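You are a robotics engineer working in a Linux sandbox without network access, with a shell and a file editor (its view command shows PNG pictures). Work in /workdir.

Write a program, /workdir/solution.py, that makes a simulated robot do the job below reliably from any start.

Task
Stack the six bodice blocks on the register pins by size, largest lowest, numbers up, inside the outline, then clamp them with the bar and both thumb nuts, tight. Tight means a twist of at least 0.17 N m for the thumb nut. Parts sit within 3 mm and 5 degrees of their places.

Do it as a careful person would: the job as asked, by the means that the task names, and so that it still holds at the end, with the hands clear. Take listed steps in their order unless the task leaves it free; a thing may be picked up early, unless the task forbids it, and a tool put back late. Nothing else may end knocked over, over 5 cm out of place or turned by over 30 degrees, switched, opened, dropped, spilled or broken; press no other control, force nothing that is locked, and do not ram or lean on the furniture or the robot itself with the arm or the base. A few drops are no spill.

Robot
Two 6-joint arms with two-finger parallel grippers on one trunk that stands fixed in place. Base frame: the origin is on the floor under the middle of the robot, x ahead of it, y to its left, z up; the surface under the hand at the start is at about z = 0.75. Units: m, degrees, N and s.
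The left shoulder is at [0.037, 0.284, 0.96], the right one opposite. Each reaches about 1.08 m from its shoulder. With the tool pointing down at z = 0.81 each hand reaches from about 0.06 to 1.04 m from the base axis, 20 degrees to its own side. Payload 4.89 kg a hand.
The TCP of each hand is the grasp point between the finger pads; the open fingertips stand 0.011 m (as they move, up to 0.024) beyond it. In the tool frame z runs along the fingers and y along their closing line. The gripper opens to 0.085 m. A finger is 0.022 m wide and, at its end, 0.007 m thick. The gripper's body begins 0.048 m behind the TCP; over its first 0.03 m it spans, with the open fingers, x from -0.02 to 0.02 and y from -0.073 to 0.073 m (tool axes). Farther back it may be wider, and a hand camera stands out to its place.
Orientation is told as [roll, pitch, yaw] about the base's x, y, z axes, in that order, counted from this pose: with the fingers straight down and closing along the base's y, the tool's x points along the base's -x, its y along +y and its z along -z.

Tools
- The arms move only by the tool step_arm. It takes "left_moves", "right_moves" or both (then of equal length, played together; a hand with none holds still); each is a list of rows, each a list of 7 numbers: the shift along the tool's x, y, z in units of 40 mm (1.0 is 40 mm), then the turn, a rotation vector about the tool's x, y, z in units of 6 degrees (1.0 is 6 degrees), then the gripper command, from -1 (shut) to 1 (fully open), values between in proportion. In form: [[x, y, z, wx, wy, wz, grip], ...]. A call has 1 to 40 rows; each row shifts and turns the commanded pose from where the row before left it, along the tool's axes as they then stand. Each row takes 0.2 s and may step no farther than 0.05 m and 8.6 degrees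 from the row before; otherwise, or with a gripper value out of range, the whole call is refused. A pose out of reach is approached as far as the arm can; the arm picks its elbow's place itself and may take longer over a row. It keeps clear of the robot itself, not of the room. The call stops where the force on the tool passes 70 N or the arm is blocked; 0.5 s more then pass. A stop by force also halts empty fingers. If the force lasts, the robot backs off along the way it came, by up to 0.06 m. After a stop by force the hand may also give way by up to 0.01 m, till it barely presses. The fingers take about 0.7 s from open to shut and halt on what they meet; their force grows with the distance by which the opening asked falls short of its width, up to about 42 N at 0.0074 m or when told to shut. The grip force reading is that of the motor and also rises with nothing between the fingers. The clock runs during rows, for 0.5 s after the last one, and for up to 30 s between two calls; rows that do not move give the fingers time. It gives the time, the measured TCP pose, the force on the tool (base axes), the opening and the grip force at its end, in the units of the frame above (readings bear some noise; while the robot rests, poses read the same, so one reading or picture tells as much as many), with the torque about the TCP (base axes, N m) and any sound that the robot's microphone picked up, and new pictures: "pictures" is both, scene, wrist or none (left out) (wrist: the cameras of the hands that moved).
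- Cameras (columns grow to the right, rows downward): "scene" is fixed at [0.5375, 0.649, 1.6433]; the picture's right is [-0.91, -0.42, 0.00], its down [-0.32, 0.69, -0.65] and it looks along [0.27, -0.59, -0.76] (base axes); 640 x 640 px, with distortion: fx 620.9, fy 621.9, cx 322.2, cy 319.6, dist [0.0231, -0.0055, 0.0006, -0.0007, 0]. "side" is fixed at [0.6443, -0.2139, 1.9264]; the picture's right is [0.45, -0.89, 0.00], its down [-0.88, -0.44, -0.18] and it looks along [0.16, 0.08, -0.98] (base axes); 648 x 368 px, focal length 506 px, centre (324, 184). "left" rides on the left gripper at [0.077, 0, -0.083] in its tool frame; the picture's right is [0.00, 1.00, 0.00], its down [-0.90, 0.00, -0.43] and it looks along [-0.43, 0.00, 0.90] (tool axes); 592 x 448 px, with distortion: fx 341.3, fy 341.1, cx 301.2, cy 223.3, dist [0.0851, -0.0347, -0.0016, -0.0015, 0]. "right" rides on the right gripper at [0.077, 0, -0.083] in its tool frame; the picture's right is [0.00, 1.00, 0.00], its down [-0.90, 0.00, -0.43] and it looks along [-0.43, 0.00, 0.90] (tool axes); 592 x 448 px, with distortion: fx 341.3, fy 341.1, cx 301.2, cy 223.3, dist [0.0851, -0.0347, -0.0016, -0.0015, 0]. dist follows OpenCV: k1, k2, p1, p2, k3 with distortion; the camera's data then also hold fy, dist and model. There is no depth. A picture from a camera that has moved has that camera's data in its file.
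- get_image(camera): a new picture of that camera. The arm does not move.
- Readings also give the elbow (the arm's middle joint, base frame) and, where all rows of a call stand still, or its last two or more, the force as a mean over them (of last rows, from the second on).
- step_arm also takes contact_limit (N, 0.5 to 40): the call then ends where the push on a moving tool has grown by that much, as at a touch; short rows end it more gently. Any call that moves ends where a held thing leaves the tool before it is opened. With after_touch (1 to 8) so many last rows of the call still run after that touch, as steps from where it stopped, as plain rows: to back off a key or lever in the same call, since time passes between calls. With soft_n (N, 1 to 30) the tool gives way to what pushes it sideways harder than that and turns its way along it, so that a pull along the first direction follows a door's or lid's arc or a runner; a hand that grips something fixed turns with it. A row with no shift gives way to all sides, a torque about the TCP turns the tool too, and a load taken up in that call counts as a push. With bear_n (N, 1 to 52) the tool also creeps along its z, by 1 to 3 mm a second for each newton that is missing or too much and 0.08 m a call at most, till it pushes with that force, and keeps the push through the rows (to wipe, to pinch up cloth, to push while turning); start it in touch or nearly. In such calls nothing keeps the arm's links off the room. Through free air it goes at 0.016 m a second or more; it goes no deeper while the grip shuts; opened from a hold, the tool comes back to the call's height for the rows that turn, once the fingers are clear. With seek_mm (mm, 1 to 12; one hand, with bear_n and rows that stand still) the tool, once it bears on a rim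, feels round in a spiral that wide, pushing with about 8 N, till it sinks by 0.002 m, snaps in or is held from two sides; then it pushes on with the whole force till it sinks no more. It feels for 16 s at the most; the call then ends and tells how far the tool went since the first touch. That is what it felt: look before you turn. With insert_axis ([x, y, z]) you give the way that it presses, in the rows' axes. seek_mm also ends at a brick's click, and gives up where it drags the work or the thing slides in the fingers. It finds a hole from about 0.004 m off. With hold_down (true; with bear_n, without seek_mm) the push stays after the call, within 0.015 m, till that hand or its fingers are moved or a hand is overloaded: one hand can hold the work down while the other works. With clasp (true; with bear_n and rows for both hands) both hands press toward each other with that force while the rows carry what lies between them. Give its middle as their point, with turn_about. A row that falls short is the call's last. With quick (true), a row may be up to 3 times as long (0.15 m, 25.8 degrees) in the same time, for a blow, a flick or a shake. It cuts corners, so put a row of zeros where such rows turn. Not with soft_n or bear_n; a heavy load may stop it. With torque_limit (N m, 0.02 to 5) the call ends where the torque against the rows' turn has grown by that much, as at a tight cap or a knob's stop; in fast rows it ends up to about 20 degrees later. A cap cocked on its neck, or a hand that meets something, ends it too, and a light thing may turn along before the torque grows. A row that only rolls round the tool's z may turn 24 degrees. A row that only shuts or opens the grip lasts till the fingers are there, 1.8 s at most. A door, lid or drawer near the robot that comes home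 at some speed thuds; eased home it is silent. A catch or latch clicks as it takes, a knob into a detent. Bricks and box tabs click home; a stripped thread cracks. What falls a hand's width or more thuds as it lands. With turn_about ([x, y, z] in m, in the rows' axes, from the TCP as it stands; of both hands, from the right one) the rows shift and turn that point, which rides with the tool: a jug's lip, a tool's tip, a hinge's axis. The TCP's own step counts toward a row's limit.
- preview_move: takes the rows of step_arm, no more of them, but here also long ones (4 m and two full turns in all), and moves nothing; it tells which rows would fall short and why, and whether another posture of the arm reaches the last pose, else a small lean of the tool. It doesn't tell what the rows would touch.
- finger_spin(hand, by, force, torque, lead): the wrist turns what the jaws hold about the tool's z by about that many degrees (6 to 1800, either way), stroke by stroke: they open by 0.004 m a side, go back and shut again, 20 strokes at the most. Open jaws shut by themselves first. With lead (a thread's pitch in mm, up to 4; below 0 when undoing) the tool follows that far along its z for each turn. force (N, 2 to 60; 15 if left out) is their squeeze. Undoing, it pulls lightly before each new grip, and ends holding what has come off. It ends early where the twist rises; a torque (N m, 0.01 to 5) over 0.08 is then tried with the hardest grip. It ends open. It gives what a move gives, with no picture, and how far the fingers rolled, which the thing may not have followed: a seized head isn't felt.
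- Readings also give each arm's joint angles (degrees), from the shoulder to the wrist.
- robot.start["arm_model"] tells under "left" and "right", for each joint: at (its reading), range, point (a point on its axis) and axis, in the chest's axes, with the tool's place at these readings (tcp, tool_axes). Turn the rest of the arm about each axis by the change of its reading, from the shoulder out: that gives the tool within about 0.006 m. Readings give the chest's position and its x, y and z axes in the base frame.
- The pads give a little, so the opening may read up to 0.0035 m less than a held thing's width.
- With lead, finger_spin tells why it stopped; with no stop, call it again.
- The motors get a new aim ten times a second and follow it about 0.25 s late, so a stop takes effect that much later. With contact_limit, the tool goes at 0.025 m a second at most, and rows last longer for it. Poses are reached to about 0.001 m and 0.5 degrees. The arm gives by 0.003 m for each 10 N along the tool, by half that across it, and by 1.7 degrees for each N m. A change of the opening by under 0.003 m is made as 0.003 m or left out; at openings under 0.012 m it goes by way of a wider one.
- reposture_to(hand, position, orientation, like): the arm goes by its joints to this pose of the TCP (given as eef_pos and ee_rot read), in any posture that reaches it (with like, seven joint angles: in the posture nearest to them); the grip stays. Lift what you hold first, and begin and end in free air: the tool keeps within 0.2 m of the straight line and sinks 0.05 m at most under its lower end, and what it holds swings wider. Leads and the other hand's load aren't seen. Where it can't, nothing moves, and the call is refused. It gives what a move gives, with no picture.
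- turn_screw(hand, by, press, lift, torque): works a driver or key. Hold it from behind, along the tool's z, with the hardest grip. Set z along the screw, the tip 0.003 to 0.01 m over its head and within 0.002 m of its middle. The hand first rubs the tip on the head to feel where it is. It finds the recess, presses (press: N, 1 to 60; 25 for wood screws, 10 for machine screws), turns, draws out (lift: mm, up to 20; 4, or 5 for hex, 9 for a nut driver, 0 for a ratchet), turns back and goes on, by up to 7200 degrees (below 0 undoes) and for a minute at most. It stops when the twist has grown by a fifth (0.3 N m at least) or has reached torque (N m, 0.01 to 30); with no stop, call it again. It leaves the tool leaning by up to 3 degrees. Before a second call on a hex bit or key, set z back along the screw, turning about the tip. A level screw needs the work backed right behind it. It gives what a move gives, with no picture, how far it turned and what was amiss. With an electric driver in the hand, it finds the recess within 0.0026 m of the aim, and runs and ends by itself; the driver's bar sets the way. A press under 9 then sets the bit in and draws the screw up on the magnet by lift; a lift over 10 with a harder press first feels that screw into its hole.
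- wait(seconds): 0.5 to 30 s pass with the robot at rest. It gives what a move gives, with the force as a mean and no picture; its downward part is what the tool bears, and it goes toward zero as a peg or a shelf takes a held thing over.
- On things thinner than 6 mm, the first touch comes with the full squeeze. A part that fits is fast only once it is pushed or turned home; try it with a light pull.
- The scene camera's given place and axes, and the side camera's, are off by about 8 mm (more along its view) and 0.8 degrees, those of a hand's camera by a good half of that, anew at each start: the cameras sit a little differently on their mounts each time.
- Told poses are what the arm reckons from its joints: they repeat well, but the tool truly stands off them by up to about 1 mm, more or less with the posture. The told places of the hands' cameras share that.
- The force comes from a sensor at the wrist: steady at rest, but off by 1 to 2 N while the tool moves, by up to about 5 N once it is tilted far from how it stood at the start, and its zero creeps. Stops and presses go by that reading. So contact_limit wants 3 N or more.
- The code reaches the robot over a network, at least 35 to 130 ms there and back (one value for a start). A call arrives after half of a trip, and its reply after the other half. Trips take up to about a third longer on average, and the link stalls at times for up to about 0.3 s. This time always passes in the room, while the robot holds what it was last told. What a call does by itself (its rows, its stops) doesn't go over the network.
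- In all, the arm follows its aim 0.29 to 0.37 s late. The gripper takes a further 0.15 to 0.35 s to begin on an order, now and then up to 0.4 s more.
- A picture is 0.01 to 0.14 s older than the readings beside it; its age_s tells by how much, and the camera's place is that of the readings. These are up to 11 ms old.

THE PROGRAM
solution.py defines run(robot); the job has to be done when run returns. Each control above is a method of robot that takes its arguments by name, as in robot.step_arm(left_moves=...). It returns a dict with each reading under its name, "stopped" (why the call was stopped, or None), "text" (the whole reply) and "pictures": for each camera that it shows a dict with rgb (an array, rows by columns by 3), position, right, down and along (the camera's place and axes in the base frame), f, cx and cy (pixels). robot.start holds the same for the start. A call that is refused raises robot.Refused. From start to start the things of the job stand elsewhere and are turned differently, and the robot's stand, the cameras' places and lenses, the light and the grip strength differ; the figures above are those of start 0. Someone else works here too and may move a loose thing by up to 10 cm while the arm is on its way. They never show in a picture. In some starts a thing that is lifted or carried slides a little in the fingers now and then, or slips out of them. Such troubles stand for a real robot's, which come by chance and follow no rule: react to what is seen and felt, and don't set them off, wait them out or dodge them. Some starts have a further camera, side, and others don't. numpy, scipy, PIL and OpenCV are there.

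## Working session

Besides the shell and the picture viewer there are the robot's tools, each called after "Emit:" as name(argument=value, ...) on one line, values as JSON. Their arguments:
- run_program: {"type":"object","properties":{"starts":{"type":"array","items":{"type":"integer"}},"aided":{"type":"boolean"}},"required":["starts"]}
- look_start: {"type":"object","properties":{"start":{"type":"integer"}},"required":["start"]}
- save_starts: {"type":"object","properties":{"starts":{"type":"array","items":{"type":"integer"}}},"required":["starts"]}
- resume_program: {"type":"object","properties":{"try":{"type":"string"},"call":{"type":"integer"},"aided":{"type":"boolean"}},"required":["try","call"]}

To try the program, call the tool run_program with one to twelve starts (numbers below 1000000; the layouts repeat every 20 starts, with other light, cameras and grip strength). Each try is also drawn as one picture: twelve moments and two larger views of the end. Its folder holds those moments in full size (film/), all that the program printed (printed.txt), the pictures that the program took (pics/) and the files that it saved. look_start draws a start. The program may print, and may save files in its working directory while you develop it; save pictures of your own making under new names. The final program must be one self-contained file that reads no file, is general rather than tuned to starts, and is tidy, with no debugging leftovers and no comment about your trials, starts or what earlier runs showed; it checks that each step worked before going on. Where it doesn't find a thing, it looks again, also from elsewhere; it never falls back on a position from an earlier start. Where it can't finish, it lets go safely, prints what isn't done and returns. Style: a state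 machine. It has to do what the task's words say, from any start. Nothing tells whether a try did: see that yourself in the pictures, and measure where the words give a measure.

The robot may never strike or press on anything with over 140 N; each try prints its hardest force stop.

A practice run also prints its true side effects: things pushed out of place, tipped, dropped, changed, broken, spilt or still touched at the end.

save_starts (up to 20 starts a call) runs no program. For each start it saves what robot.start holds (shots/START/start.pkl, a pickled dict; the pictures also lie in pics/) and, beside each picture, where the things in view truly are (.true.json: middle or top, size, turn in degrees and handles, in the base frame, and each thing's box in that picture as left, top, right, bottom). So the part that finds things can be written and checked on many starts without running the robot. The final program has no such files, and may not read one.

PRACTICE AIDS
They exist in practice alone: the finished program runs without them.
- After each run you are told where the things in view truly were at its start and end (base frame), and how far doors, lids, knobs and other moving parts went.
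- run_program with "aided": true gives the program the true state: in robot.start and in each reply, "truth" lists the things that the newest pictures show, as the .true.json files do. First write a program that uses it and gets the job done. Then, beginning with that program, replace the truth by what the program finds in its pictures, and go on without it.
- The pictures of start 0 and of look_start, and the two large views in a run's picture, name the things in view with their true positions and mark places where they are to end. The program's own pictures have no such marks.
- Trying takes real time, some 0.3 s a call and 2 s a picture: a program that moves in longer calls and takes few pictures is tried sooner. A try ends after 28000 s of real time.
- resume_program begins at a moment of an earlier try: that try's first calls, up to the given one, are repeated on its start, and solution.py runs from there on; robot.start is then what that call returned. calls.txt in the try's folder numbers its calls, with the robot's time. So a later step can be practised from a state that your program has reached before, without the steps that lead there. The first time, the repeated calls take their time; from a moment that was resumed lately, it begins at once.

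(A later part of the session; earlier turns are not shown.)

```bash
cd /workdir && cat dev/p3_arm.py dev/p4_scene.py
```

```text
# ---------------------------------------------------------------------------------------------
# Moving
# ---------------------------------------------------------------------------------------------

Joints = namedtuple("Joints", "heading elbow bend roll wrist_height")


class Setback(Exception):
    """A step did not go as it should have."""


class Arm:
    """One arm with its gripper and camera. aim is the commanded pose of the tool, tool the measured one."""
    SAFE_Z = TABLE_Z + 135 * MM
    MAX_LEAN = 56
    UPPER_ARM, FOREARM, SIDE_STEP, WRIST, HAND = 0.425, 0.3922, 0.1337, 0.0997, 0.2421

    def __init__(self, robot, side):
        self.robot, self.side = robot, side
        self.sign = 1 if side == "left" else -1
        self.root = np.add(robot.start["chest position"], robot.start["arm_model"][side]["point"][0])
        self.note(robot.start)
        self.aim, self.jaw = self.tool, FULL_OPENING
        self.mount = told_mount(robot.start["pictures"][side], self.tool)

    def note(self, reply):
        self.reply = reply
        self.tool = tool_pose(reply[f"{self.side}_eef_pos"], reply[f"{self.side}_ee_rot"])
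        self.opening = reply[f"{self.side}_width"]

    def joints(self, T):
        """The arm at a tool pose: its heading, the bend of its elbow, and the bend, roll and height of its wrist."""
        wrist = T[:3, 3] - self.HAND * T[:3, 2] - self.root
        offset = np.arcsin(min(1.0, self.SIDE_STEP / np.hypot(*wrist[:2])))
        heading = np.arctan2(wrist[1], wrist[0]) + self.sign * offset
        ahead = np.array([np.cos(heading), np.sin(heading), 0])
        across = np.cross(UP, ahead)
        link = unit(np.cross(T[:3, 2], across))
        span = wrist - self.WRIST * link
        cosine = ((span @ ahead) ** 2 + span[2] ** 2 - self.UPPER_ARM ** 2 - self.FOREARM ** 2) \
            / (2 * self.UPPER_ARM * self.FOREARM)
        elbow, bend = np.arccos(np.clip([cosine, abs(T[:3, 2] @ across)], -1, 1))
        roll = np.arctan2(-T[:3, 1] @ link, -T[:3, 0] @ link)
        return Joints(*np.degrees([heading, elbow, bend, roll]), self.root[2] + span[2])

    def strain(self, *poses):
        """How awkward the worst of these tool poses is: 0 when easy, infinite when out of reach."""
        _, elbows, bends, rolls, heights = np.array([self.joints(T) for T in poses]).T
        if elbows.min() < 14 or bends.min() < 22 or abs(rolls).max() > 167 or heights.min() < TABLE_Z + 0.1:
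            return np.inf
        return 0.4 * max(0, 35 - min(elbows.min(), bends.min())) + abs(rolls).max() / 30

    def can_work_at(self, T):
        return lean_of(T) < self.MAX_LEAN and self.strain(T, backed(T, 0.035)) < np.inf

    def within_reach(self, T):
        """T drawn in toward the shoulder until the arm reaches it."""
        for _ in range(60):
            if self.joints(T).elbow >= 14:
                break
            T = shifted(T, 5 * MM * unit((self.root - T[:3, 3]) * [1, 1, 0]))
        return T

    def heading_to(self, place):
        return self.joints(tool_pose(place, (0, 0, 0))).heading

    def vantage(self, target, roll=0, pitch=0, turn=0, away=0.24):
        """A tool pose from which the camera looks at the target, pitched forward as far as reach demands."""
        for lean in range(0, 31, 5):
            T = pose(target, (0, 0, self.heading_to(target))) @ pose(rpy=(0, -lean, 0)) \
                @ tool_pose((0, 0, 0), (roll, pitch, turn))
            T = raised(T @ pose(-self.mount[:3, 3] - away * self.mount[:3, 2]), self.SAFE_Z)
            if self.joints(T).elbow >= 20:
                break
        return self.within_reach(T)

    def coordinates(self, T):
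        """A tool pose as position, lean (a level rotation vector) and yaw, the way the wrist is wound."""
        up = -T[:3, 2]
        lean = unit(np.cross(UP, up)) * np.arccos(np.clip(up[2], -1, 1))
        yaw = yaw_of(nudged(T, np.r_[0, 0, 0, -lean]) @ TOOL_DOWN)
        heading, _, _, roll, _ = self.joints(T)
        return np.r_[T[:3, 3], np.degrees(lean[:2]), heading + roll + wrap(yaw - heading - roll)]

    def rows(self, goal, step):
        first, last = self.coordinates(self.aim), self.coordinates(goal)
        count = max(1, np.linalg.norm((last - first)[:3]) / step, np.linalg.norm((last - first)[3:]) / 7.5)
        path = [nudged(tool_pose(c[:3], (0, 0, c[5])), np.r_[0, 0, 0, np.radians(c[3:5]), 0])
                for c in np.linspace(first, last, int(np.ceil(count)) + 1)]
        return [difference(inv(A) @ B, np.eye(4)) for A, B in zip(path, path[1:])]

    def send(self, changes, **options):
        """Plays small changes of pose as rows. Tells why they were stopped, or None."""
        grip = float(np.clip(2 * self.jaw / FULL_OPENING - 1, -1, 1))
        rows = [[*(c[:3] / 0.04).tolist(), *(np.degrees(c[3:]) / 6).tolist(), grip] for c in changes]
        while rows:
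            batch, rows = rows[:40], rows[40:]
            self.note(self.robot.step_arm(**{f"{self.side}_moves": batch}, **options))
            if self.reply["stopped"]:
                self.sync()
                break
        return self.reply["stopped"]

    def move(self, goal, step=0.04, rest=0, **options):
        """Goes straight to the goal. Tells why it was stopped on the way, or None."""
        stopped = self.send(self.rows(goal, step) + [np.zeros(6)] * rest, **options)
        if not stopped:
            self.aim = goal
        return stopped

    def go(self, goal, step=0.04, rest=0, **options):
        """Goes straight to the goal through free air."""
        leeway = 8 * MM + 0.015 * distance(self.aim, goal)[0]
        stopped = self.move(goal, step, rest, **options)
        metres, degrees = distance(self.tool, goal)
        if stopped or metres > leeway or degrees > 5:
            self.sync()
            raise Setback(f"the {self.side} arm did not get there: {stopped or 'it fell short'}")

    def sync(self):
        """Counts further moves from where the tool stands, which takes out the error that it has there."""
        self.aim = self.tool

    def rise(self):
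        if self.aim[2, 3] < self.SAFE_Z - 2 * MM:
            self.go(shifted(self.aim, UP * min(0.02, self.SAFE_Z - self.aim[2, 3])), step=0.01)
        if self.aim[2, 3] < self.SAFE_Z - 2 * MM:
            self.go(self.within_reach(raised(self.aim, self.SAFE_Z)), step=0.02)

    def travel(self, goal, **options):
        """Goes to the goal over the top of everything."""
        self.rise()
        if distance(self.tool, self.aim)[0] > 3 * MM:
            self.sync()
        if goal[2, 3] < self.SAFE_Z - 2 * MM:
            self.go(self.within_reach(raised(goal, self.SAFE_Z)))
            options.update(step=0.01, contact_limit=10)
        self.go(goal, **options)

    def view(self):
        return View(self.reply["pictures"][self.side], self.tool, self.opening, self.mount)

    def look(self, goal):
        self.travel(goal, rest=2, pictures="wrist")
        return self.view()

    def set_jaw(self, opening):
        if opening != self.jaw:
            self.jaw = opening
            self.send([np.zeros(6)] * 2)

    def holds(self, width):
        return abs(self.opening - width) < 6 * MM

    def withdraw(self, width, length):
        """Lets go of something of this width and draws the fingers back."""
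        self.set_jaw(opening_for(width))
        self.go(backed(self.aim, length), step=5 * MM)

    def seek(self, force):
        """Feels round with what the fingers hold until it sinks onto the pins. Tells whether it did."""
        down = -UP @ self.tool[:3, :3]
        stopped = self.send([np.zeros(6)] * 3, bear_n=force, seek_mm=3.5, insert_axis=down.tolist())
        self.sync()
        return "it sank" in (stopped or "")

    def pull_up(self, length):
        """Lifts what the fingers hold, with little force. Tells whether it came."""
        return not self.move(shifted(self.aim, length * UP), step=3 * MM, contact_limit=12)

    def spin(self, degrees, torque, lead):
        """Screws what is between the fingers down, by this angle at most. Tells whether it took the torque."""
        self.note(self.robot.finger_spin(hand=self.side, by=degrees, torque=torque, lead=lead / MM))
        self.sync()
        self.jaw = self.opening
        return "torque asked for" in (self.reply["stopped"] or "")

    def stand_by(self, place):
        """Goes to this arm's own side of a place."""
        spot = place + [-0.05, 0.22 * self.sign, 0]
        self.travel(self.within_reach(tool_pose(spot, (0, 0, self.heading_to(spot)))))

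    def park(self):
        spot = tool_pose(self.root + [0.42, 0.08 * self.sign, 0.1], (0, 0, 0))
        if gap(self.aim, spot) > 0.01:
            self.travel(raised(self.within_reach(raised(self.aim, self.SAFE_Z + 0.06)), self.SAFE_Z))
            self.travel(spot)


# ---------------------------------------------------------------------------------------------
# Knowing
# ---------------------------------------------------------------------------------------------

class Scene:
    """Where the parts and boards are, where the flat parts lay at first, and which are in their places."""

    def __init__(self):
        self.where, self.homes, self.boards, self.placed = {}, {}, [], []

    def seat(self, part):
        """Where a part belongs in the end."""
        if part in LAYERS:
            return self.where[PLATE] @ pose(seat_height(part) * UP)
        return self.where[PLATE] @ pose(PINS[part.pin] + (seat_height(BAR) + part.thickness) * UP)

    def berth(self, part):
        """Where the hand lets go of a part: a layer in its seat, a nut on the start of its thread."""
        if part in LAYERS:
            return self.seat(part)
        return self.where[PLATE] @ pose(PINS[part.pin] + (PIN_HEIGHT - part.entry + part.thickness) * UP)

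    def above_pins(self, part, T, by=6 * MM):
        return raised(T, self.where[PLATE][2, 3] + PIN_HEIGHT + part.thickness + by)

    def height_on_pins(self, part, T):
        """How far above its seat a part at T is. None if it is not on its pins at all."""
        seat = self.seat(part)
        holes, pins = (apply(P, PINS if part in LAYERS else [[0, 0, 0]]) for P in (T, seat))
        turns = (pins, pins[::-1]) if part is BAR else (pins,)
        astray = min(np.linalg.norm((holes - pins)[:, :2], axis=1).max() for pins in turns)
        sunk = holes[:, 2].max() < self.above_pins(part, seat, -2 * MM)[2, 3]
        return holes[:, 2].max() - seat[2, 3] if astray < 3 * MM and sunk and tilt_of(T) < 15 else None

    def things(self, *but):
        return [(part, T) for part, T in self.where.items() if part not in but]

    def fixtures(self):
        battens = [(batten, shifted(home, -part.thickness * UP))
                   for part, home in self.homes.items() for batten in part.battens]
        return battens + [(BOARD, T) for T in self.boards]

    def loose(self, parts):
        return [part for part in parts if part not in self.placed]

    def move_plate(self, T):
        """Notes the plate's pose; what is on it goes along."""
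        shift = T @ inv(self.where.get(PLATE, T))
        self.where[PLATE] = T
        for part in self.placed:
            self.where[part] = shift @ self.where[part]

    def note_parts(self, views):
        """Notes the plate and all loose parts that these views of the table show."""
        for T in search([PLATE], views).values():
            self.move_plate(T)
        found = search(self.loose(LAYERS), views, [(part, self.where[part]) for part in self.placed])
        self.where.update(found)
        for part, T in found.items():
            self.homes.setdefault(part, pose([*T[:2, 3], part.usual_z], (0, 0, yaw_of(T))))
        others = self.things(PLATE, *self.loose(NUTS))
        spots = np.array([spot for view in views for spot, _ in brass_spots(view, others)])
        for nut in self.loose(NUTS):
            if len(spots):
                near = np.linalg.norm(spots[:, None] - spots, axis=2) < 0.018
                crowd = near[np.argmax(near.sum(axis=1))]
                self.where[nut] = pose(np.median(spots[crowd], axis=0) - nut.middle)
                spots = spots[~crowd]

    def note_boards(self, views):
        """Notes the boards, on each of which the blocks lie in a row of three."""
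        starts = [home @ pose((x * MM, -21 * MM, BOARD_Z - part.usual_z))
                  for part, home in self.homes.items() if part in BLOCKS for x in (-85, 8, 101)]
        fits = [fit(BOARD, T, views, (15, 0.05, 0.01), 16, polish=False) for T in starts]
        for found in sorted(fits, key=lambda f: -f.support):
            if found.support > 0.3 and all(gap(found.pose, T) > 0.25 for T in self.boards):
                self.boards.append(found.pose)

    def note_plate(self, views, taken=()):
        """Notes the plate's pose, even if it has been moved. taken are the parts that may be on its pins."""
        on_pins = [*self.placed, *taken]
        model = Plate(bool(on_pins), [nut.pin for nut in NUTS if nut not in on_pins])
        last = levelled(self.where[PLATE])
        found = fit(model, last, views, (5, 2, 0.02))
        if not found.sure:
            guess = search([PLATE], views, near=last[:3, 3]).get(PLATE, last)
            found = fit(model, levelled(guess), views, (5, 2, 0.02))
        if found.sure:
            self.move_plate(found.pose)
        return found.sure

    def recognise(self, part, views):
        """Notes a loose part's pose, however it lies, if these views show it near its last place."""
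        found = (self.find_nut if part in NUTS else self.find_layer)(part, views)
        if found:
            self.where[part] = found.pose
        return bool(found)

    def find_nut(self, nut, views):
        others = self.things(PLATE, *self.loose(NUTS))
        spots = [spot for view in views for spot, _ in brass_spots(view, others)]
        if not spots:
            return None
        found = fit_nut(min(spots, key=lambda s: np.linalg.norm(s - centre(nut, self.where[nut]))), views, others)
        return found if found and found.support > 0.45 else None

    def find_layer(self, part, views):
        def coloured(found):
            return all(colour_fits(part, found.pose, view) for view in views)

        def starts():
            yield fit(part, self.where[part], views, (5, 5, 5))
            fits = []
            for view, side, hidden in itertools.product(views, part.sides, ([], self.things(part, PLATE))):
                for T in guesses(part, side, view, 2, hidden, self.where[part][:3, 3]):
                    sight = (view.eye - T[:3, 3]) / (view.eye[2] - T[2, 3])
                    fits += [fit(part, shifted(T, rise * MM * sight), views, (8, 8, 10), polish=False)
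                             for rise in (-15, 0, 15, 30)]
            tried = []
            for found in sorted(filter(coloured, fits), key=lambda f: -f.score):
                if all(np.any(np.greater(distance(found.pose, T), (0.012, 20))) for T in tried):
                    tried.append(found.pose)
                    yield found

        tips = list(itertools.product((-20, 0, 20), (-90, -45, 0, 45, 90) if part is BAR else (-40, -20, -8, 8, 20, 40)))
        for found in itertools.islice(starts(), 7):
            tipped = [found.pose @ pose(part.middle, (*tip, 0)) @ pose(-part.middle) for tip in tips]
            found = best_fit(part, [found.pose] + tipped, views, (8, 8, 10))
            if found.sure and found.score > 0.58 and coloured(found) and not self.is_another(part, found.pose):
                return found
        return None

    def is_another(self, part, T):
        """Whether a part at T would lie where another one is known to."""
        return any(np.linalg.norm(centre(part, T) - centre(other, self.where[other])) < 4 * MM
                   for other in self.placed if other is not part)


# ---------------------------------------------------------------------------------------------
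# Planning
# ---------------------------------------------------------------------------------------------

# rest is where to set the part down for a better grip, or None if it can go straight to the pins.
Plan = namedtuple("Plan", "arm grip rest")
MEETING_Z = TABLE_Z + 0.27


class Relief:
    """How high things stand over the table, on a grid of millimetres."""
    SIZE = 1400

    def __init__(self, middle, things):
        self.low = middle[:2] - self.SIZE / 2 * MM
        self.height = np.full((self.SIZE, self.SIZE), TABLE_Z)
        for part, T in things:
            for face in faces(part, T):
                self.add(face)
            for pin in PINS if part is PLATE else ():
                self.add(apply(T, circle(pin + PIN_HEIGHT * UP, 2.5 * PIN_RADIUS, 8)[0]))

    def cells(self, points):
        return np.clip(np.rint((points[..., :2] - self.low) / MM), 0, self.SIZE - 1).astype(np.int32)

    def add(self, polygon):
        cells = self.cells(polygon)
        x, y, width, depth = cv2.boundingRect(cells)
        patch = self.height[y:y + depth, x:x + width]
        np.maximum(patch, cv2.fillPoly(np.zeros_like(patch), [cells - (x, y)], polygon[:, 2].max()), out=patch)

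    def headroom(self, points):
        cells = self.cells(points)
        return points[..., 2] - self.height[cells[..., 1], cells[..., 0]]

    def clearance(self, points):
        return self.headroom(points).min()


@functools.lru_cache(maxsize=None)
def grip_table(part):
    """A part's grips, with their costs, tool poses and the corners of their open fingertips as arrays."""
    grips = list(part.grips())
    tips = {width: np.vstack(fingertips(opening_for(width))) for width in {grip.width for grip in grips}}
    return (grips, np.array([grip.cost for grip in grips]), np.array([grip.tool for grip in grips]),
            np.array([apply(grip.tool, tips[grip.width]) for grip in grips]))


class Planner:
    """Chooses how to take one part and how to bring it to the pins."""

    def __init__(self, scene, part, arms, bumps):
        """arms lists the working arm first. bumps are patches where the fingers have met something unknown."""
        self.scene, self.part, self.arms = scene, part, arms
        self.relief = Relief(scene.where[PLATE][:3, 3], scene.things(part) + scene.fixtures())
        for bump in bumps:
            self.relief.add(bump)
        self.rests = np.reshape(self.layer_rests() if part in LAYERS else self.nut_rests(), (-1, 4, 4))

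    def layer_rests(self):
        """Poses in which the part can be set down on free battens, or else on top of a smaller block."""
        part, scene = self.part, self.scene
        homes = [(layer, scene.homes[layer]) for layer in [part] + scene.placed if layer in scene.homes]
        homes += [(block, shifted(T, part.thickness * UP)) for block, T in scene.things(part, *scene.placed)
                  if block in BLOCKS and tilt_of(T) < 3]
        return [home @ pose(layer.middle * [1, 1, 0], (0, 0, turn)) @ pose(-part.middle * [1, 1, 0])
                for layer, home in homes for turn in (0, 18, -18, 180, 162, 198)]

    def nut_rests(self):
        """Poses in which the part can be set down on the board between the battens, upright or on its side."""
        part, scene = self.part, self.scene
        middles = [centre(block, scene.homes[block]) for block in BLOCKS if block in scene.homes]
        spots = [(a + b) / 2 for a, b in itertools.combinations(middles, 2) if 0.08 < np.linalg.norm(a - b) < 0.11]
        spots = [s for s in spots if all(np.linalg.norm(s - T[:3, 3]) > 0.07 for _, T in scene.things(part))]
        spots.sort(key=lambda spot: np.linalg.norm(spot - scene.where[part][:3, 3]))
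        turns = range(0, 360, 15)
        upright = [pose([*spot[:2], BOARD_Z + part.thickness], (0, 0, turn)) for spot in spots for turn in turns]
        lying = [pose([*spot[:2], BOARD_Z + part.width / 2], (0, 90, turn)) @ pose(-part.middle, (0, 0, spin))
                 for spot in spots for turn in turns for spin in turns]
        return upright + lying

    def docking(self, arm, grip):
        """The easiest way onto the pins with this grip: (cost, the part's turn in its berth)."""
        part, berth, options = self.part, self.scene.berth(self.part), []
        if lean_of(grip.tool) < arm.MAX_LEAN:
            for angle in range(0, 360, 15) if part in NUTS else (0, 180) if part is BAR else (0,):
                turn = pose(rpy=(0, 0, angle))
                hover = self.scene.above_pins(part, berth @ turn)
                options.append((arm.strain(berth @ turn @ grip.tool, hover @ grip.tool), angle, turn))
        for cost, _, turn in sorted(options):
            hand = apply(berth @ turn @ grip.tool, hand_room(grip.width))
            if cost < np.inf and (part in LAYERS or self.relief.clearance(hand) > 2 * MM):
                return cost, turn
        return np.inf, None

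    def landings(self, arm, grip):
        """The rests at which this arm can put the part down with this grip, the handiest first. A fingertip
        may touch down a little before the part does."""
        tools, hand = self.rests @ grip.tool, hand_room(grip.width)
        leans = lean_of(tools)
        awkward = leans + 100 * abs(tools[:, 2, 1])
        for i in sorted(np.flatnonzero(leans < arm.MAX_LEAN), key=lambda i: awkward[i] // 10):
            if arm.can_work_at(tools[i]) and self.relief.clearance(apply(tools[i], hand)) > -3 * MM:
                yield self.rests[i]

    def takes(self, T, max_cost=np.inf):
        """Unobstructed grips on the part at T, the best first, with their costs."""
        grips, costs, tools, tips = grip_table(self.part)
        leans, camera_low = lean_of(T @ tools), np.maximum(0, -(T @ tools)[:, 2, 0])
        usable = (leans < Arm.MAX_LEAN) & (costs < max_cost) & (self.relief.headroom(apply(T, tips)).min(axis=1) > 0)
        costs = costs + leans ** 2 / 60 + 10 * camera_low
        for i in sorted(np.flatnonzero(usable), key=lambda i: costs[i]):
            if self.relief.clearance(apply(T @ tools[i], hand_room(grips[i].width))) > 0.6 * MM:
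                yield costs[i], grips[i]

    def holds(self, T):
        """Each arm with each grip by which it can take the part at T, the best first."""
        return ((arm, grip) for _, grip in self.takes(T) for arm in self.arms if arm.can_work_at(T @ grip.tool))

    def direct(self, T, max_cost=np.inf):
        """The best plan that brings the part from T straight to the pins, or None."""
        least, best = np.inf, None
        for cost, grip in self.takes(T, max_cost):
            if cost >= least:
                break
            tool = T @ grip.tool
            for change, arm in enumerate(self.arms if lean_of(grip.tool) < Arm.MAX_LEAN else ()):
                total = cost + 2 * change + arm.strain(tool, backed(tool, 0.035))
                total += self.docking(arm, grip)[0] if total < least else 0
                if total < least:
                    least, best = total, Plan(arm, grip, None)
        return best

    def by_rest(self, T):
        """A plan that sets the part down where a plain grip takes it on to the pins, or None."""
        tried = set()
        for arm, grip in itertools.islice(self.holds(T), 300):
            for rest in self.landings(arm, grip):
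                place = tuple(rest[:3, 2 if self.part in NUTS else 0:].round(3).flat)
                if place not in tried and self.direct(rest, 50 if self.part in NUTS else 25):
                    return Plan(arm, grip, rest)
                tried.add(place)
        return None

    def by_hand_over(self, T):
        """A plan that takes a block which lies upside down so that it can be passed to the other hand, or None."""
        holds = itertools.islice(self.holds(T), 100)
        return next((Plan(arm, grip, None) for arm, grip in holds if self.meeting(arm, grip)), None)

    def plan(self, T):
        if self.part in BLOCKS and tilt_of(T) > 90:
            return self.by_hand_over(T)
        return self.direct(T) or self.by_rest(T)

    def meeting(self, giver, grip):
        """Where, over the boards, the other arm can take a block out of this grip: (the block's pose, that
        arm's plan), or None."""
        def along(grip):
            return apply(grip.tool, fingertip(grip.width) * UP)[1]

        taker = next(arm for arm in self.arms if arm is not giver)
        others = [other for other in grip_table(self.part)[0]
                  if other.cost < 50 and lean_of(other.tool) < 90 and abs(along(other) - along(grip)) > 29 * MM]
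        plans = (Plan(taker, other, rest) for other in sorted(others, key=lambda other: other.cost)
                 for rest in self.landings(taker, other))
        plan = next(plans, None)
        row = np.median([home[0, 3] for home in self.scene.homes.values()])
        for x, y in itertools.product(row - np.arange(0, 0.13, 0.03), (0, 0.1, -0.1, 0.2, -0.2) if plan else ()):
            poses = [pose((x, y, MEETING_Z), (-90 * taker.sign, 0, turn)) @ pose(rpy=(0, 0, spin))
                     for turn in range(-50, 51, 10) for spin in range(0, 360, 45)]
            strains = [giver.strain(T @ grip.tool, backed(T @ grip.tool, 0.06))
                       + taker.strain(T @ plan.grip.tool, backed(T @ plan.grip.tool, 0.08)) for T in poses]
            if min(strains) < np.inf:
                return poses[np.argmin(strains)], plan
        return None

    def way_out(self, T, blocked):
        """How to drag a part that is hemmed in into the open, though not the ways that have proved blocked
        and not toward the table's edge: (arm, the tool's pose on the part, the shift), or None."""
        middle = centre(self.part, T)
        rim = apply(T, trace(self.part.outline, self.part.middle[2], 1.5 * MM)[0])
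        around = np.vstack([rim + margin * MM * unit((rim - middle) * [1, 1, 0]) for margin in (6, 12, 18)])
        nearest = min([middle[0]] + [board[0, 3] - 0.06 for board in self.scene.boards])

        def crowding(shift):
            in_way = [np.sum(self.relief.headroom(rim + share * shift) < 0) for share in np.linspace(0.2, 1, 5)]
            return 10 * max(in_way) + np.sum(self.relief.headroom(around + shift) < 0) + np.linalg.norm(shift) / MM

        shifts = [shift for length in (0.025, 0.045) for shift in circle(0, length, 24)[0]
                  if middle[0] + shift[0] >= nearest and all(unit(shift) @ unit(way) < 0.8 for way in blocked)]
        tools = [backed(tool_pose(middle, (0, 0, turn)), fingertip(0)) for turn in range(0, 360, 30)]
        for shift in sorted(shifts, key=crowding):
            options = [(arm.strain(tool, shifted(tool, shift)), arm, tool) for arm in self.arms for tool in tools
                       if all(self.relief.clearance(apply(tool, hand_points(0)) + s) > -4 * MM for s in (0, shift))]
            strain, arm, tool = min(options, key=lambda option: option[0], default=(np.inf, None, None))
            if strain < np.inf:
                return arm, tool, shift
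        return None
```

```bash
cd /workdir && cat dev/p5_job.py
```

```text
# ---------------------------------------------------------------------------------------------
# The job
# ---------------------------------------------------------------------------------------------

class State(Enum):
    SURVEY = auto()
    CHOOSE = auto()
    FIND = auto()
    DRAG = auto()
    PICK = auto()
    ALIGN = auto()
    INSERT = auto()
    HAND_OVER = auto()
    SET_DOWN = auto()
    CHECK = auto()
    PRESS = auto()
    TIGHTEN = auto()
    RECOVER = auto()
    FINISH = auto()
    END = auto()


MAX_TRIES = 20                  # of one state for one part
MAX_ALIGNS = 4                  # with one hold on a part
SEATED = 2.5 * MM
SNUG_TORQUE, PROOF_TORQUE, FIRM_TORQUE = 0.12, 0.19, 0.29


class Job:
    """The state machine. Each state is the method of the same name and gives the next state."""

    def __init__(self, robot):
        self.robot = robot
        self.arms = [Arm(robot, side) for side in ("left", "right")]
        self.scene = Scene()
        self.tries, self.proofs = Counter(), Counter()
        self.part = self.planner = self.plan = None
        self.held = self.turn = None    # the part's pose in the tool's frame, and its turn in its berth
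        self.taken_at = None            # the tool's pose when it took the part
        self.aligns = 0
        self.bumps = []                 # where the fingers met something on their way to the part
        self.drags = []                 # from which poses parts have been dragged, and which way

    def run(self):
        state = State.SURVEY
        while state is not State.END:
            self.tries[self.part, state] += 1
            if self.tries[self.part, state] > MAX_TRIES:
                state = State.FINISH
            try:
                state = getattr(self, state.name.lower())()
            except (Setback, self.robot.Refused) as trouble:
                print(f"{state.name.lower()}: {trouble}")
                state = State.END if state is State.FINISH else State.RECOVER
        undone = [f"the {part.name} is not in place" for part in self.scene.loose(LAYERS + NUTS)]
        undone += [f"the {nut.name} is not tight" for nut in NUTS if not self.proofs[nut]]
        print("Not done: " + "; ".join(undone) if undone else "Done: the stack is clamped and both nuts are tight.")

    # Helpers ---------------------------------------------------------------------------------

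    @property
    def arm(self):
        return self.arms[0]

    def take_turn(self, arm):
        """Makes this arm the working one, with the other out of its way."""
        if arm is not self.arm:
            self.arm.park()
            self.arms.reverse()
        arm.rise()
        return arm

    def nearest_arm(self, place):
        def ease(arm):
            reaches = arm.joints(tool_pose(place, (0, 0, 0))).elbow > 25
            return reaches + 0.08 * (arm is self.arm) - np.linalg.norm(place[:2] - arm.root[:2])

        return max(self.arms, key=ease)

    def sweep(self, arm):
        """Pictures of this arm's half of the table."""
        self.take_turn(arm).set_jaw(FULL_OPENING)
        spots = [(0.62, 0.5), (0.62, 0.32), (0.62, 0.14), (0.84, 0.14), (0.84, 0.32), (0.84, 0.5)]
        if arm.sign < 0:
            spots = [(x, 0.18 - y) for x, y in spots]
        return [arm.look(arm.vantage(np.array([x, y, BOARD_Z]), pitch=12, away=0.32)) for x, y in spots]

    def close_views(self, place, angles, away):
        """Pictures of a place from both sides, and with the tool at these further angles."""
        arm = self.take_turn(self.nearest_arm(place))
        arm.set_jaw(FULL_OPENING)
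        return [arm.look(arm.vantage(place, *angle, away)) for angle in [(-22, 5, 0), (22, 5, 0), *angles]]

    def holding(self):
        return self.held is not None and self.arm.holds(self.plan.grip.width)

    def present_grip(self):
        return self.plan.grip._replace(tool=inv(self.held))

    def check_hold(self):
        if not self.holding():
            raise Setback(f"the {self.part.name} is not in the fingers")

    def see_held(self, view):
        """Notes how the part lies in the fingers, in which it may have slid."""
        self.check_hold()
        slides = [pose((x * MM, 0, z * MM)) @ nudged(self.held, np.radians([0, 0, 0, 0, turn, 0]))
                  for x in (-10, -5, 0, 5, 10) for z in (-3, 3) for turn in (-20, -10, 0, 10, 20)]
        view.cover([])
        found = best_fit(self.part, [view.tool @ held for held in [self.held] + slides], [view], (3, 3, 8))
        # One picture tells depth poorly, so the last estimate stands unless the picture speaks against it.
        unmoved = fit(self.part, view.tool @ self.held, [view], (0.4, 0.4, 0.5), 3)
        if unmoved.score > found.score - 0.2:
            found = unmoved
        if found.support > 0.45:
            self.held = inv(view.tool) @ found.pose
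        return found.support > 0.45

    def see_plate(self, views):
        """Notes the plate's pose from pictures taken with the part in the fingers."""
        for view in views:
            view.cover([(self.part, view.tool @ self.held)])
        return self.scene.note_plate(views)

    def see_on_pins(self):
        """Looks at the part on the pins. Gives its height above its seat, or None if it is not there."""
        part, scene = self.part, self.scene
        views = self.close_views(scene.berth(part)[:3, 3], [(0, -5, 110), (0, -5, -110)] * (part in NUTS), 0.19)
        if not scene.note_plate(views, [part]):
            scene.note_parts([view for arm in list(self.arms) for view in self.sweep(arm)])
            raise Setback("the register plate is not to be seen")
        seat = scene.seat(part)
        rises = np.arange(0, scene.above_pins(part, seat, 0)[2, 3] - seat[2, 3], 3 * MM)
        found = best_fit(part, [shifted(seat, rise * UP) for rise in rises], views, (2, 3, 4), 5)
        if found.score < 0.45:
            return None
        scene.where[part] = found.pose
        return scene.height_on_pins(part, found.pose)

    def grasp(self, arm, grip, slack):
        """Takes a last look at the part and shuts the fingers on it. Gives its pose in the tool's frame."""
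        part, where = self.part, self.scene.where
        arm.set_jaw(opening_for(grip.width))
        tool = where[part] @ grip.tool
        views = [arm.look(arm.within_reach(backed(tool, 0.08)))]
        arm.go(backed(tool, 0.03), step=0.01, rest=2, contact_limit=8, pictures="wrist")
        found = fit(part, where[part], views + [arm.view()], slack, 5 if slack[0] < 5 else 16)
        if not found.sure:
            raise Setback(f"the {part.name} is not where it was")
        where[part] = found.pose
        tool = found.pose @ grip.tool
        arm.sync()
        arm.go(backed(tool, 0.018), step=0.01)
        if arm.move(tool, step=3 * MM, contact_limit=5):
            if distance(arm.tool, tool)[0] > 3.5 * MM:
                self.bumps += [apply(arm.tool, tip) for tip in fingertips(arm.opening)]
                raise Setback(f"the fingers met something beside the {part.name}")
            arm.go(backed(arm.tool, 1 * MM))
        self.bumps = []
        arm.set_jaw(0)
        if not arm.holds(grip.width):
            raise Setback(f"the fingers missed the {part.name}")
        return inv(arm.tool) @ found.pose

    def next_with_hold(self):
        return State.HAND_OVER if self.part in BLOCKS and lean_of(self.plan.grip.tool) > 90 else State.ALIGN

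    def let_go(self):
        self.scene.where[self.part] = self.arm.tool @ self.held
        self.held = None
        self.arm.withdraw(self.plan.grip.width, 0.015)
        self.arm.rise()

    # The states ------------------------------------------------------------------------------

    def survey(self):
        """Calibrates both hand cameras and finds the parts."""
        angles = [(0, 22, 60), (0, 0, 120), (0, -15, 55), (20, 0, 0), (0, 22, -60), (0, 0, -120), (-20, -5, -20)]
        seen = []
        for arm in self.arms[::-1]:
            level = self.sweep(arm)
            middle = np.array([0.74, 0.09 + 0.2 * arm.sign, BOARD_Z])
            turned = [arm.look(arm.vantage(middle, *angle, away=0.25)) for angle in angles]
            mount = calibrate(level + turned, arm.mount)
            if mount is None:
                raise Setback(f"the {arm.side} camera could not be calibrated")
            arm.mount = mount
            for view in level:
                view.set_mount(mount)
            seen += level
        self.scene.note_parts(seen)
        self.scene.note_boards(seen)
        if PLATE not in self.scene.where:
            raise Setback("the register plate is not to be seen")
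        return State.CHOOSE

    def choose(self):
        """Takes up the next thing to be done."""
        for self.part in LAYERS + NUTS:
            if self.part not in self.scene.placed:
                return State.FIND
            if self.part in NUTS and not self.proofs[self.part]:
                return State.TIGHTEN
        # Drawing down the second nut may have eased the first.
        self.part = NUTS[0]
        return State.TIGHTEN if self.proofs[self.part] < 2 else State.FINISH

    def find(self):
        """Looks at the part from close by, and over the whole table if it is gone, and plans the grip."""
        part, scene = self.part, self.scene
        angles = [(0, -5, 110), (0, -5, -110)] if part in NUTS else [(0, -18, 0)]
        views = self.close_views(centre(part, scene.where[part]), angles, 0.24) if part in scene.where else []
        if not (views and scene.recognise(part, views)):
            scene.note_parts([view for arm in list(self.arms) for view in self.sweep(arm)])
            return State.FIND
        T = scene.where[part]
        if scene.height_on_pins(part, T) is not None and self.tries[part, State.CHECK] < 3:
            return State.CHECK
        self.planner = Planner(scene, part, self.arms, self.bumps)
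        self.plan = self.planner.plan(T)
        return State.PICK if self.plan else State.DRAG

    def drag(self):
        """Draws a part that the fingers cannot get round into the open, with shut fingertips on top of it."""
        part, where = self.part, self.scene.where
        blocked = [shift for T, shift in self.drags if gap(T, where[part]) < 6 * MM]
        self.bumps, way_out = [], self.planner.way_out(where[part], blocked)
        if not way_out:
            self.drags = []
            raise Setback(f"there is no way to take the {part.name}")
        arm, tool, shift = way_out
        self.drags.append((where[part], shift))
        self.take_turn(arm).set_jaw(0)
        arm.travel(shifted(tool, 0.025 * UP))
        if arm.move(shifted(tool, -3 * MM * UP), step=3 * MM, contact_limit=4):
            arm.move(shifted(arm.aim, shift), step=3 * MM, bear_n=6)
            arm.sync()
        arm.rise()
        where[part] = shifted(where[part], shift)
        return State.FIND

    def pick(self):
        """Takes the part and lifts it."""
        part, (arm, grip, rest) = self.part, self.plan
        self.take_turn(arm)
        self.held = self.grasp(arm, grip, (2, 1.5, 1))
        self.taken_at, self.aligns = arm.tool, 0
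        if not arm.pull_up(20 * MM):
            self.check_hold()
            self.let_go()
            raise Setback(f"the {part.name} is caught on something")
        arm.rise()
        self.check_hold()
        return self.next_with_hold() if rest is None else State.SET_DOWN

    def hand_over(self):
        """Passes a block that lay upside down to the other hand, which takes it from its numbered side."""
        giver, taker = self.arms
        self.see_held(giver.look(giver.aim))
        meeting = self.planner.meeting(giver, self.present_grip())
        if not meeting:
            return State.SET_DOWN
        T, plan = meeting
        self.see_held(giver.look(T @ inv(self.held)))
        self.scene.where[self.part] = giver.tool @ self.held
        taker.stand_by(T[:3, 3])
        try:
            self.held = self.grasp(taker, plan.grip, (5, 5, 5))
            self.plan, self.taken_at = plan, plan.rest @ plan.grip.tool
            self.arms.reverse()
        finally:
            idle = self.arms[1]
            idle.withdraw(plan.grip.width, 0.06)
            idle.stand_by(T[:3, 3])
            idle.park()
        return State.SET_DOWN

    def align(self):
        """Measures the plate and the part in the fingers, and brings the part just over the pins."""
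        part, arm, scene = self.part, self.arm, self.scene
        self.aligns += 1
        self.turn = self.planner.docking(arm, self.present_grip())[1]
        if self.turn is None or self.aligns > MAX_ALIGNS:
            return State.SET_DOWN
        berth = scene.berth(part) @ self.turn
        over = raised(berth @ inv(self.held), arm.SAFE_Z)
        over = tool_pose(over[:3, 3], (0, 0, arm.coordinates(over)[5]))
        views = [arm.look(arm.within_reach(over @ pose((-0.02, side, 0)))) for side in (-0.07, 0.07)]
        if not self.see_held(views[-1]):
            return State.SET_DOWN
        if not self.see_plate(views):
            scene.note_parts(views + [arm.look(arm.vantage(berth[:3, 3], roll, away=0.36)) for roll in (-15, 15)])
            return State.ALIGN
        last_held = self.held
        hover = scene.above_pins(part, scene.berth(part) @ self.turn) @ inv(self.held)
        if gap(scene.berth(part), berth) > 0.02 or arm.strain(hover) == np.inf:
            return State.ALIGN
        view = arm.look(hover)
        seen = self.see_held(view) and self.see_plate(views + [view])
        metres, degrees = distance(self.held, last_held)
        return State.INSERT if seen and metres < 5 * MM and degrees < 6 else State.ALIGN

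    def insert(self):
        """Lowers the part onto the pins, feeling for whether they enter it, and lets go."""
        part, arm, scene = self.part, self.arm, self.scene
        berth = scene.berth(part) @ self.turn

        def tool_at(above):
            return shifted(scene.above_pins(part, berth, 0), above * MM * UP) @ inv(self.held)

        arm.sync()
        arm.go(tool_at(4), step=5 * MM, rest=1)
        miss = (arm.tool @ self.held - berth)[:3, 3] * [1, 1, 0]
        if np.linalg.norm(miss) > 0.5 * MM:
            arm.aim = shifted(arm.aim, 0.7 * miss)
            arm.go(tool_at(3), step=5 * MM, rest=1)
        arm.move(tool_at(-5), step=1 * MM, contact_limit=4)
        self.check_hold()

        def entered():
            return arm.tool[2, 3] < tool_at(-3)[2, 3]

        if not (entered() or arm.seek(10 if part in NUTS else 6) or entered()) and arm.pull_up(12 * MM):
            arm.sync()
            self.aligns += 1
            return State.ALIGN
        self.check_hold()
        if part in LAYERS:
            home = berth @ inv(self.held)
            tips = apply(home, hand_points(self.plan.grip.width))[:, 2].min()
            height = home[2, 3] + max(0, berth[2, 3] - part.thickness - tips)
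            self.slide_to(shifted(arm.aim, UP * min(0, height - arm.aim[2, 3])))
        self.let_go()
        return State.CHECK

    def slide_to(self, home):
        """Lowers a layer along the pins, easing it sideways where it catches on the shoulder of a thread."""
        for aside in np.array([(0, 0, 0), (0, 0.6, 0), (0, -0.6, 0), (0.6, 0, 0), (-0.6, 0, 0)]) * MM:
            self.arm.move(shifted(home, aside), step=3 * MM, contact_limit=16)
            if self.arm.tool[2, 3] - home[2, 3] < 3 * MM:
                return
            self.arm.move(raised(shifted(home, -aside), self.arm.tool[2, 3] + 1 * MM))

    def set_down(self):
        """Puts the part in the fingers down on a free spot, to be taken anew."""
        arm, grip, rest = self.arm, self.present_grip(), self.plan.rest
        if rest is None or not arm.can_work_at(rest @ grip.tool):
            rest = next(self.planner.landings(arm, grip), None)
        tool = self.taken_at if rest is None else rest @ grip.tool
        arm.travel(arm.within_reach(shifted(tool, 0.025 * UP)))
        arm.move(shifted(tool, -0.012 * UP), step=2 * MM, contact_limit=4)
        self.let_go()
        return State.FIND

    def check(self):
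        """Sees whether the part sits where the hand should have left it."""
        height = self.see_on_pins()
        if height is None:
            return State.FIND
        if self.part in LAYERS and height > SEATED:
            return State.PRESS if self.tries[self.part, State.PRESS] < 4 else State.FIND
        self.scene.placed.append(self.part)
        return State.CHOOSE

    def press(self):
        """Pushes a layer that hangs on the pins down, with shut fingers between the pins."""
        arm, seat = self.arm, self.scene.seat(self.part)
        tools = [backed(seat @ tool_pose((0, 0, 0), (0, pitch, turn)), fingertip(0))
                 for pitch in (0, -10, 10) for turn in (90, -90)]
        tool = next((T for T in tools if arm.strain(T, shifted(T, 0.05 * UP)) < np.inf), None)
        if tool is None:
            return State.FIND
        arm.set_jaw(0)
        arm.travel(raised(tool, self.scene.where[PLATE][2, 3] + PIN_HEIGHT + fingertip(0) + 0.012))
        arm.move(tool, step=3 * MM, contact_limit=12)
        arm.rise()
        return State.CHECK

    def tighten(self):
        """Spins the nut down, draws it firm, and proves that it takes the torque and sits on the bar."""
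        nut, scene = self.part, self.scene
        top = scene.where[nut][:3, 3]
        arm = self.take_turn(self.nearest_arm(top))
        arm.set_jaw(opening_for(nut.width))
        tool = backed(tool_pose(top - 9 * MM * UP, (0, 0, arm.heading_to(top))), fingertip(nut.width))
        arm.travel(backed(tool, 0.022), rest=1)
        arm.sync()
        proven = False
        if not arm.move(tool, step=3 * MM, contact_limit=5):
            if any(arm.spin(1000, SNUG_TORQUE, nut.pitch) for _ in range(4)):
                # A weak grip slips before the firm torque, but each stroke still draws the nut on.
                proven = arm.spin(900, FIRM_TORQUE, nut.pitch / 100) or arm.spin(600, PROOF_TORQUE, nut.pitch / 100)
        arm.rise()
        height = self.see_on_pins()
        if height is None:
            scene.placed.remove(nut)
        elif proven and height < 1.5 * MM:
            self.proofs[nut] += 1
        return State.CHOOSE

    def recover(self):
        """Gets the hand free after a setback and takes up the work again."""
        arm, part = self.arm, self.part
        if self.holding():
            arm.rise()
            return self.next_with_hold()
        if self.held is not None:
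            self.scene.where[part] = levelled(arm.tool @ self.held)
            self.scene.where[part][2, 3] = part.usual_z
            self.held = None
        if arm.jaw == 0:
            arm.set_jaw(min(arm.opening + 10 * MM, FULL_OPENING))
        arm.rise()
        return State.CHOOSE if PLATE in self.scene.where else State.SURVEY

    def finish(self):
        """Lets go of anything held and clears the hands."""
        if self.holding():
            self.set_down()
        self.arm.park()
        return State.END


def run(robot):
    Job(robot).run()
```

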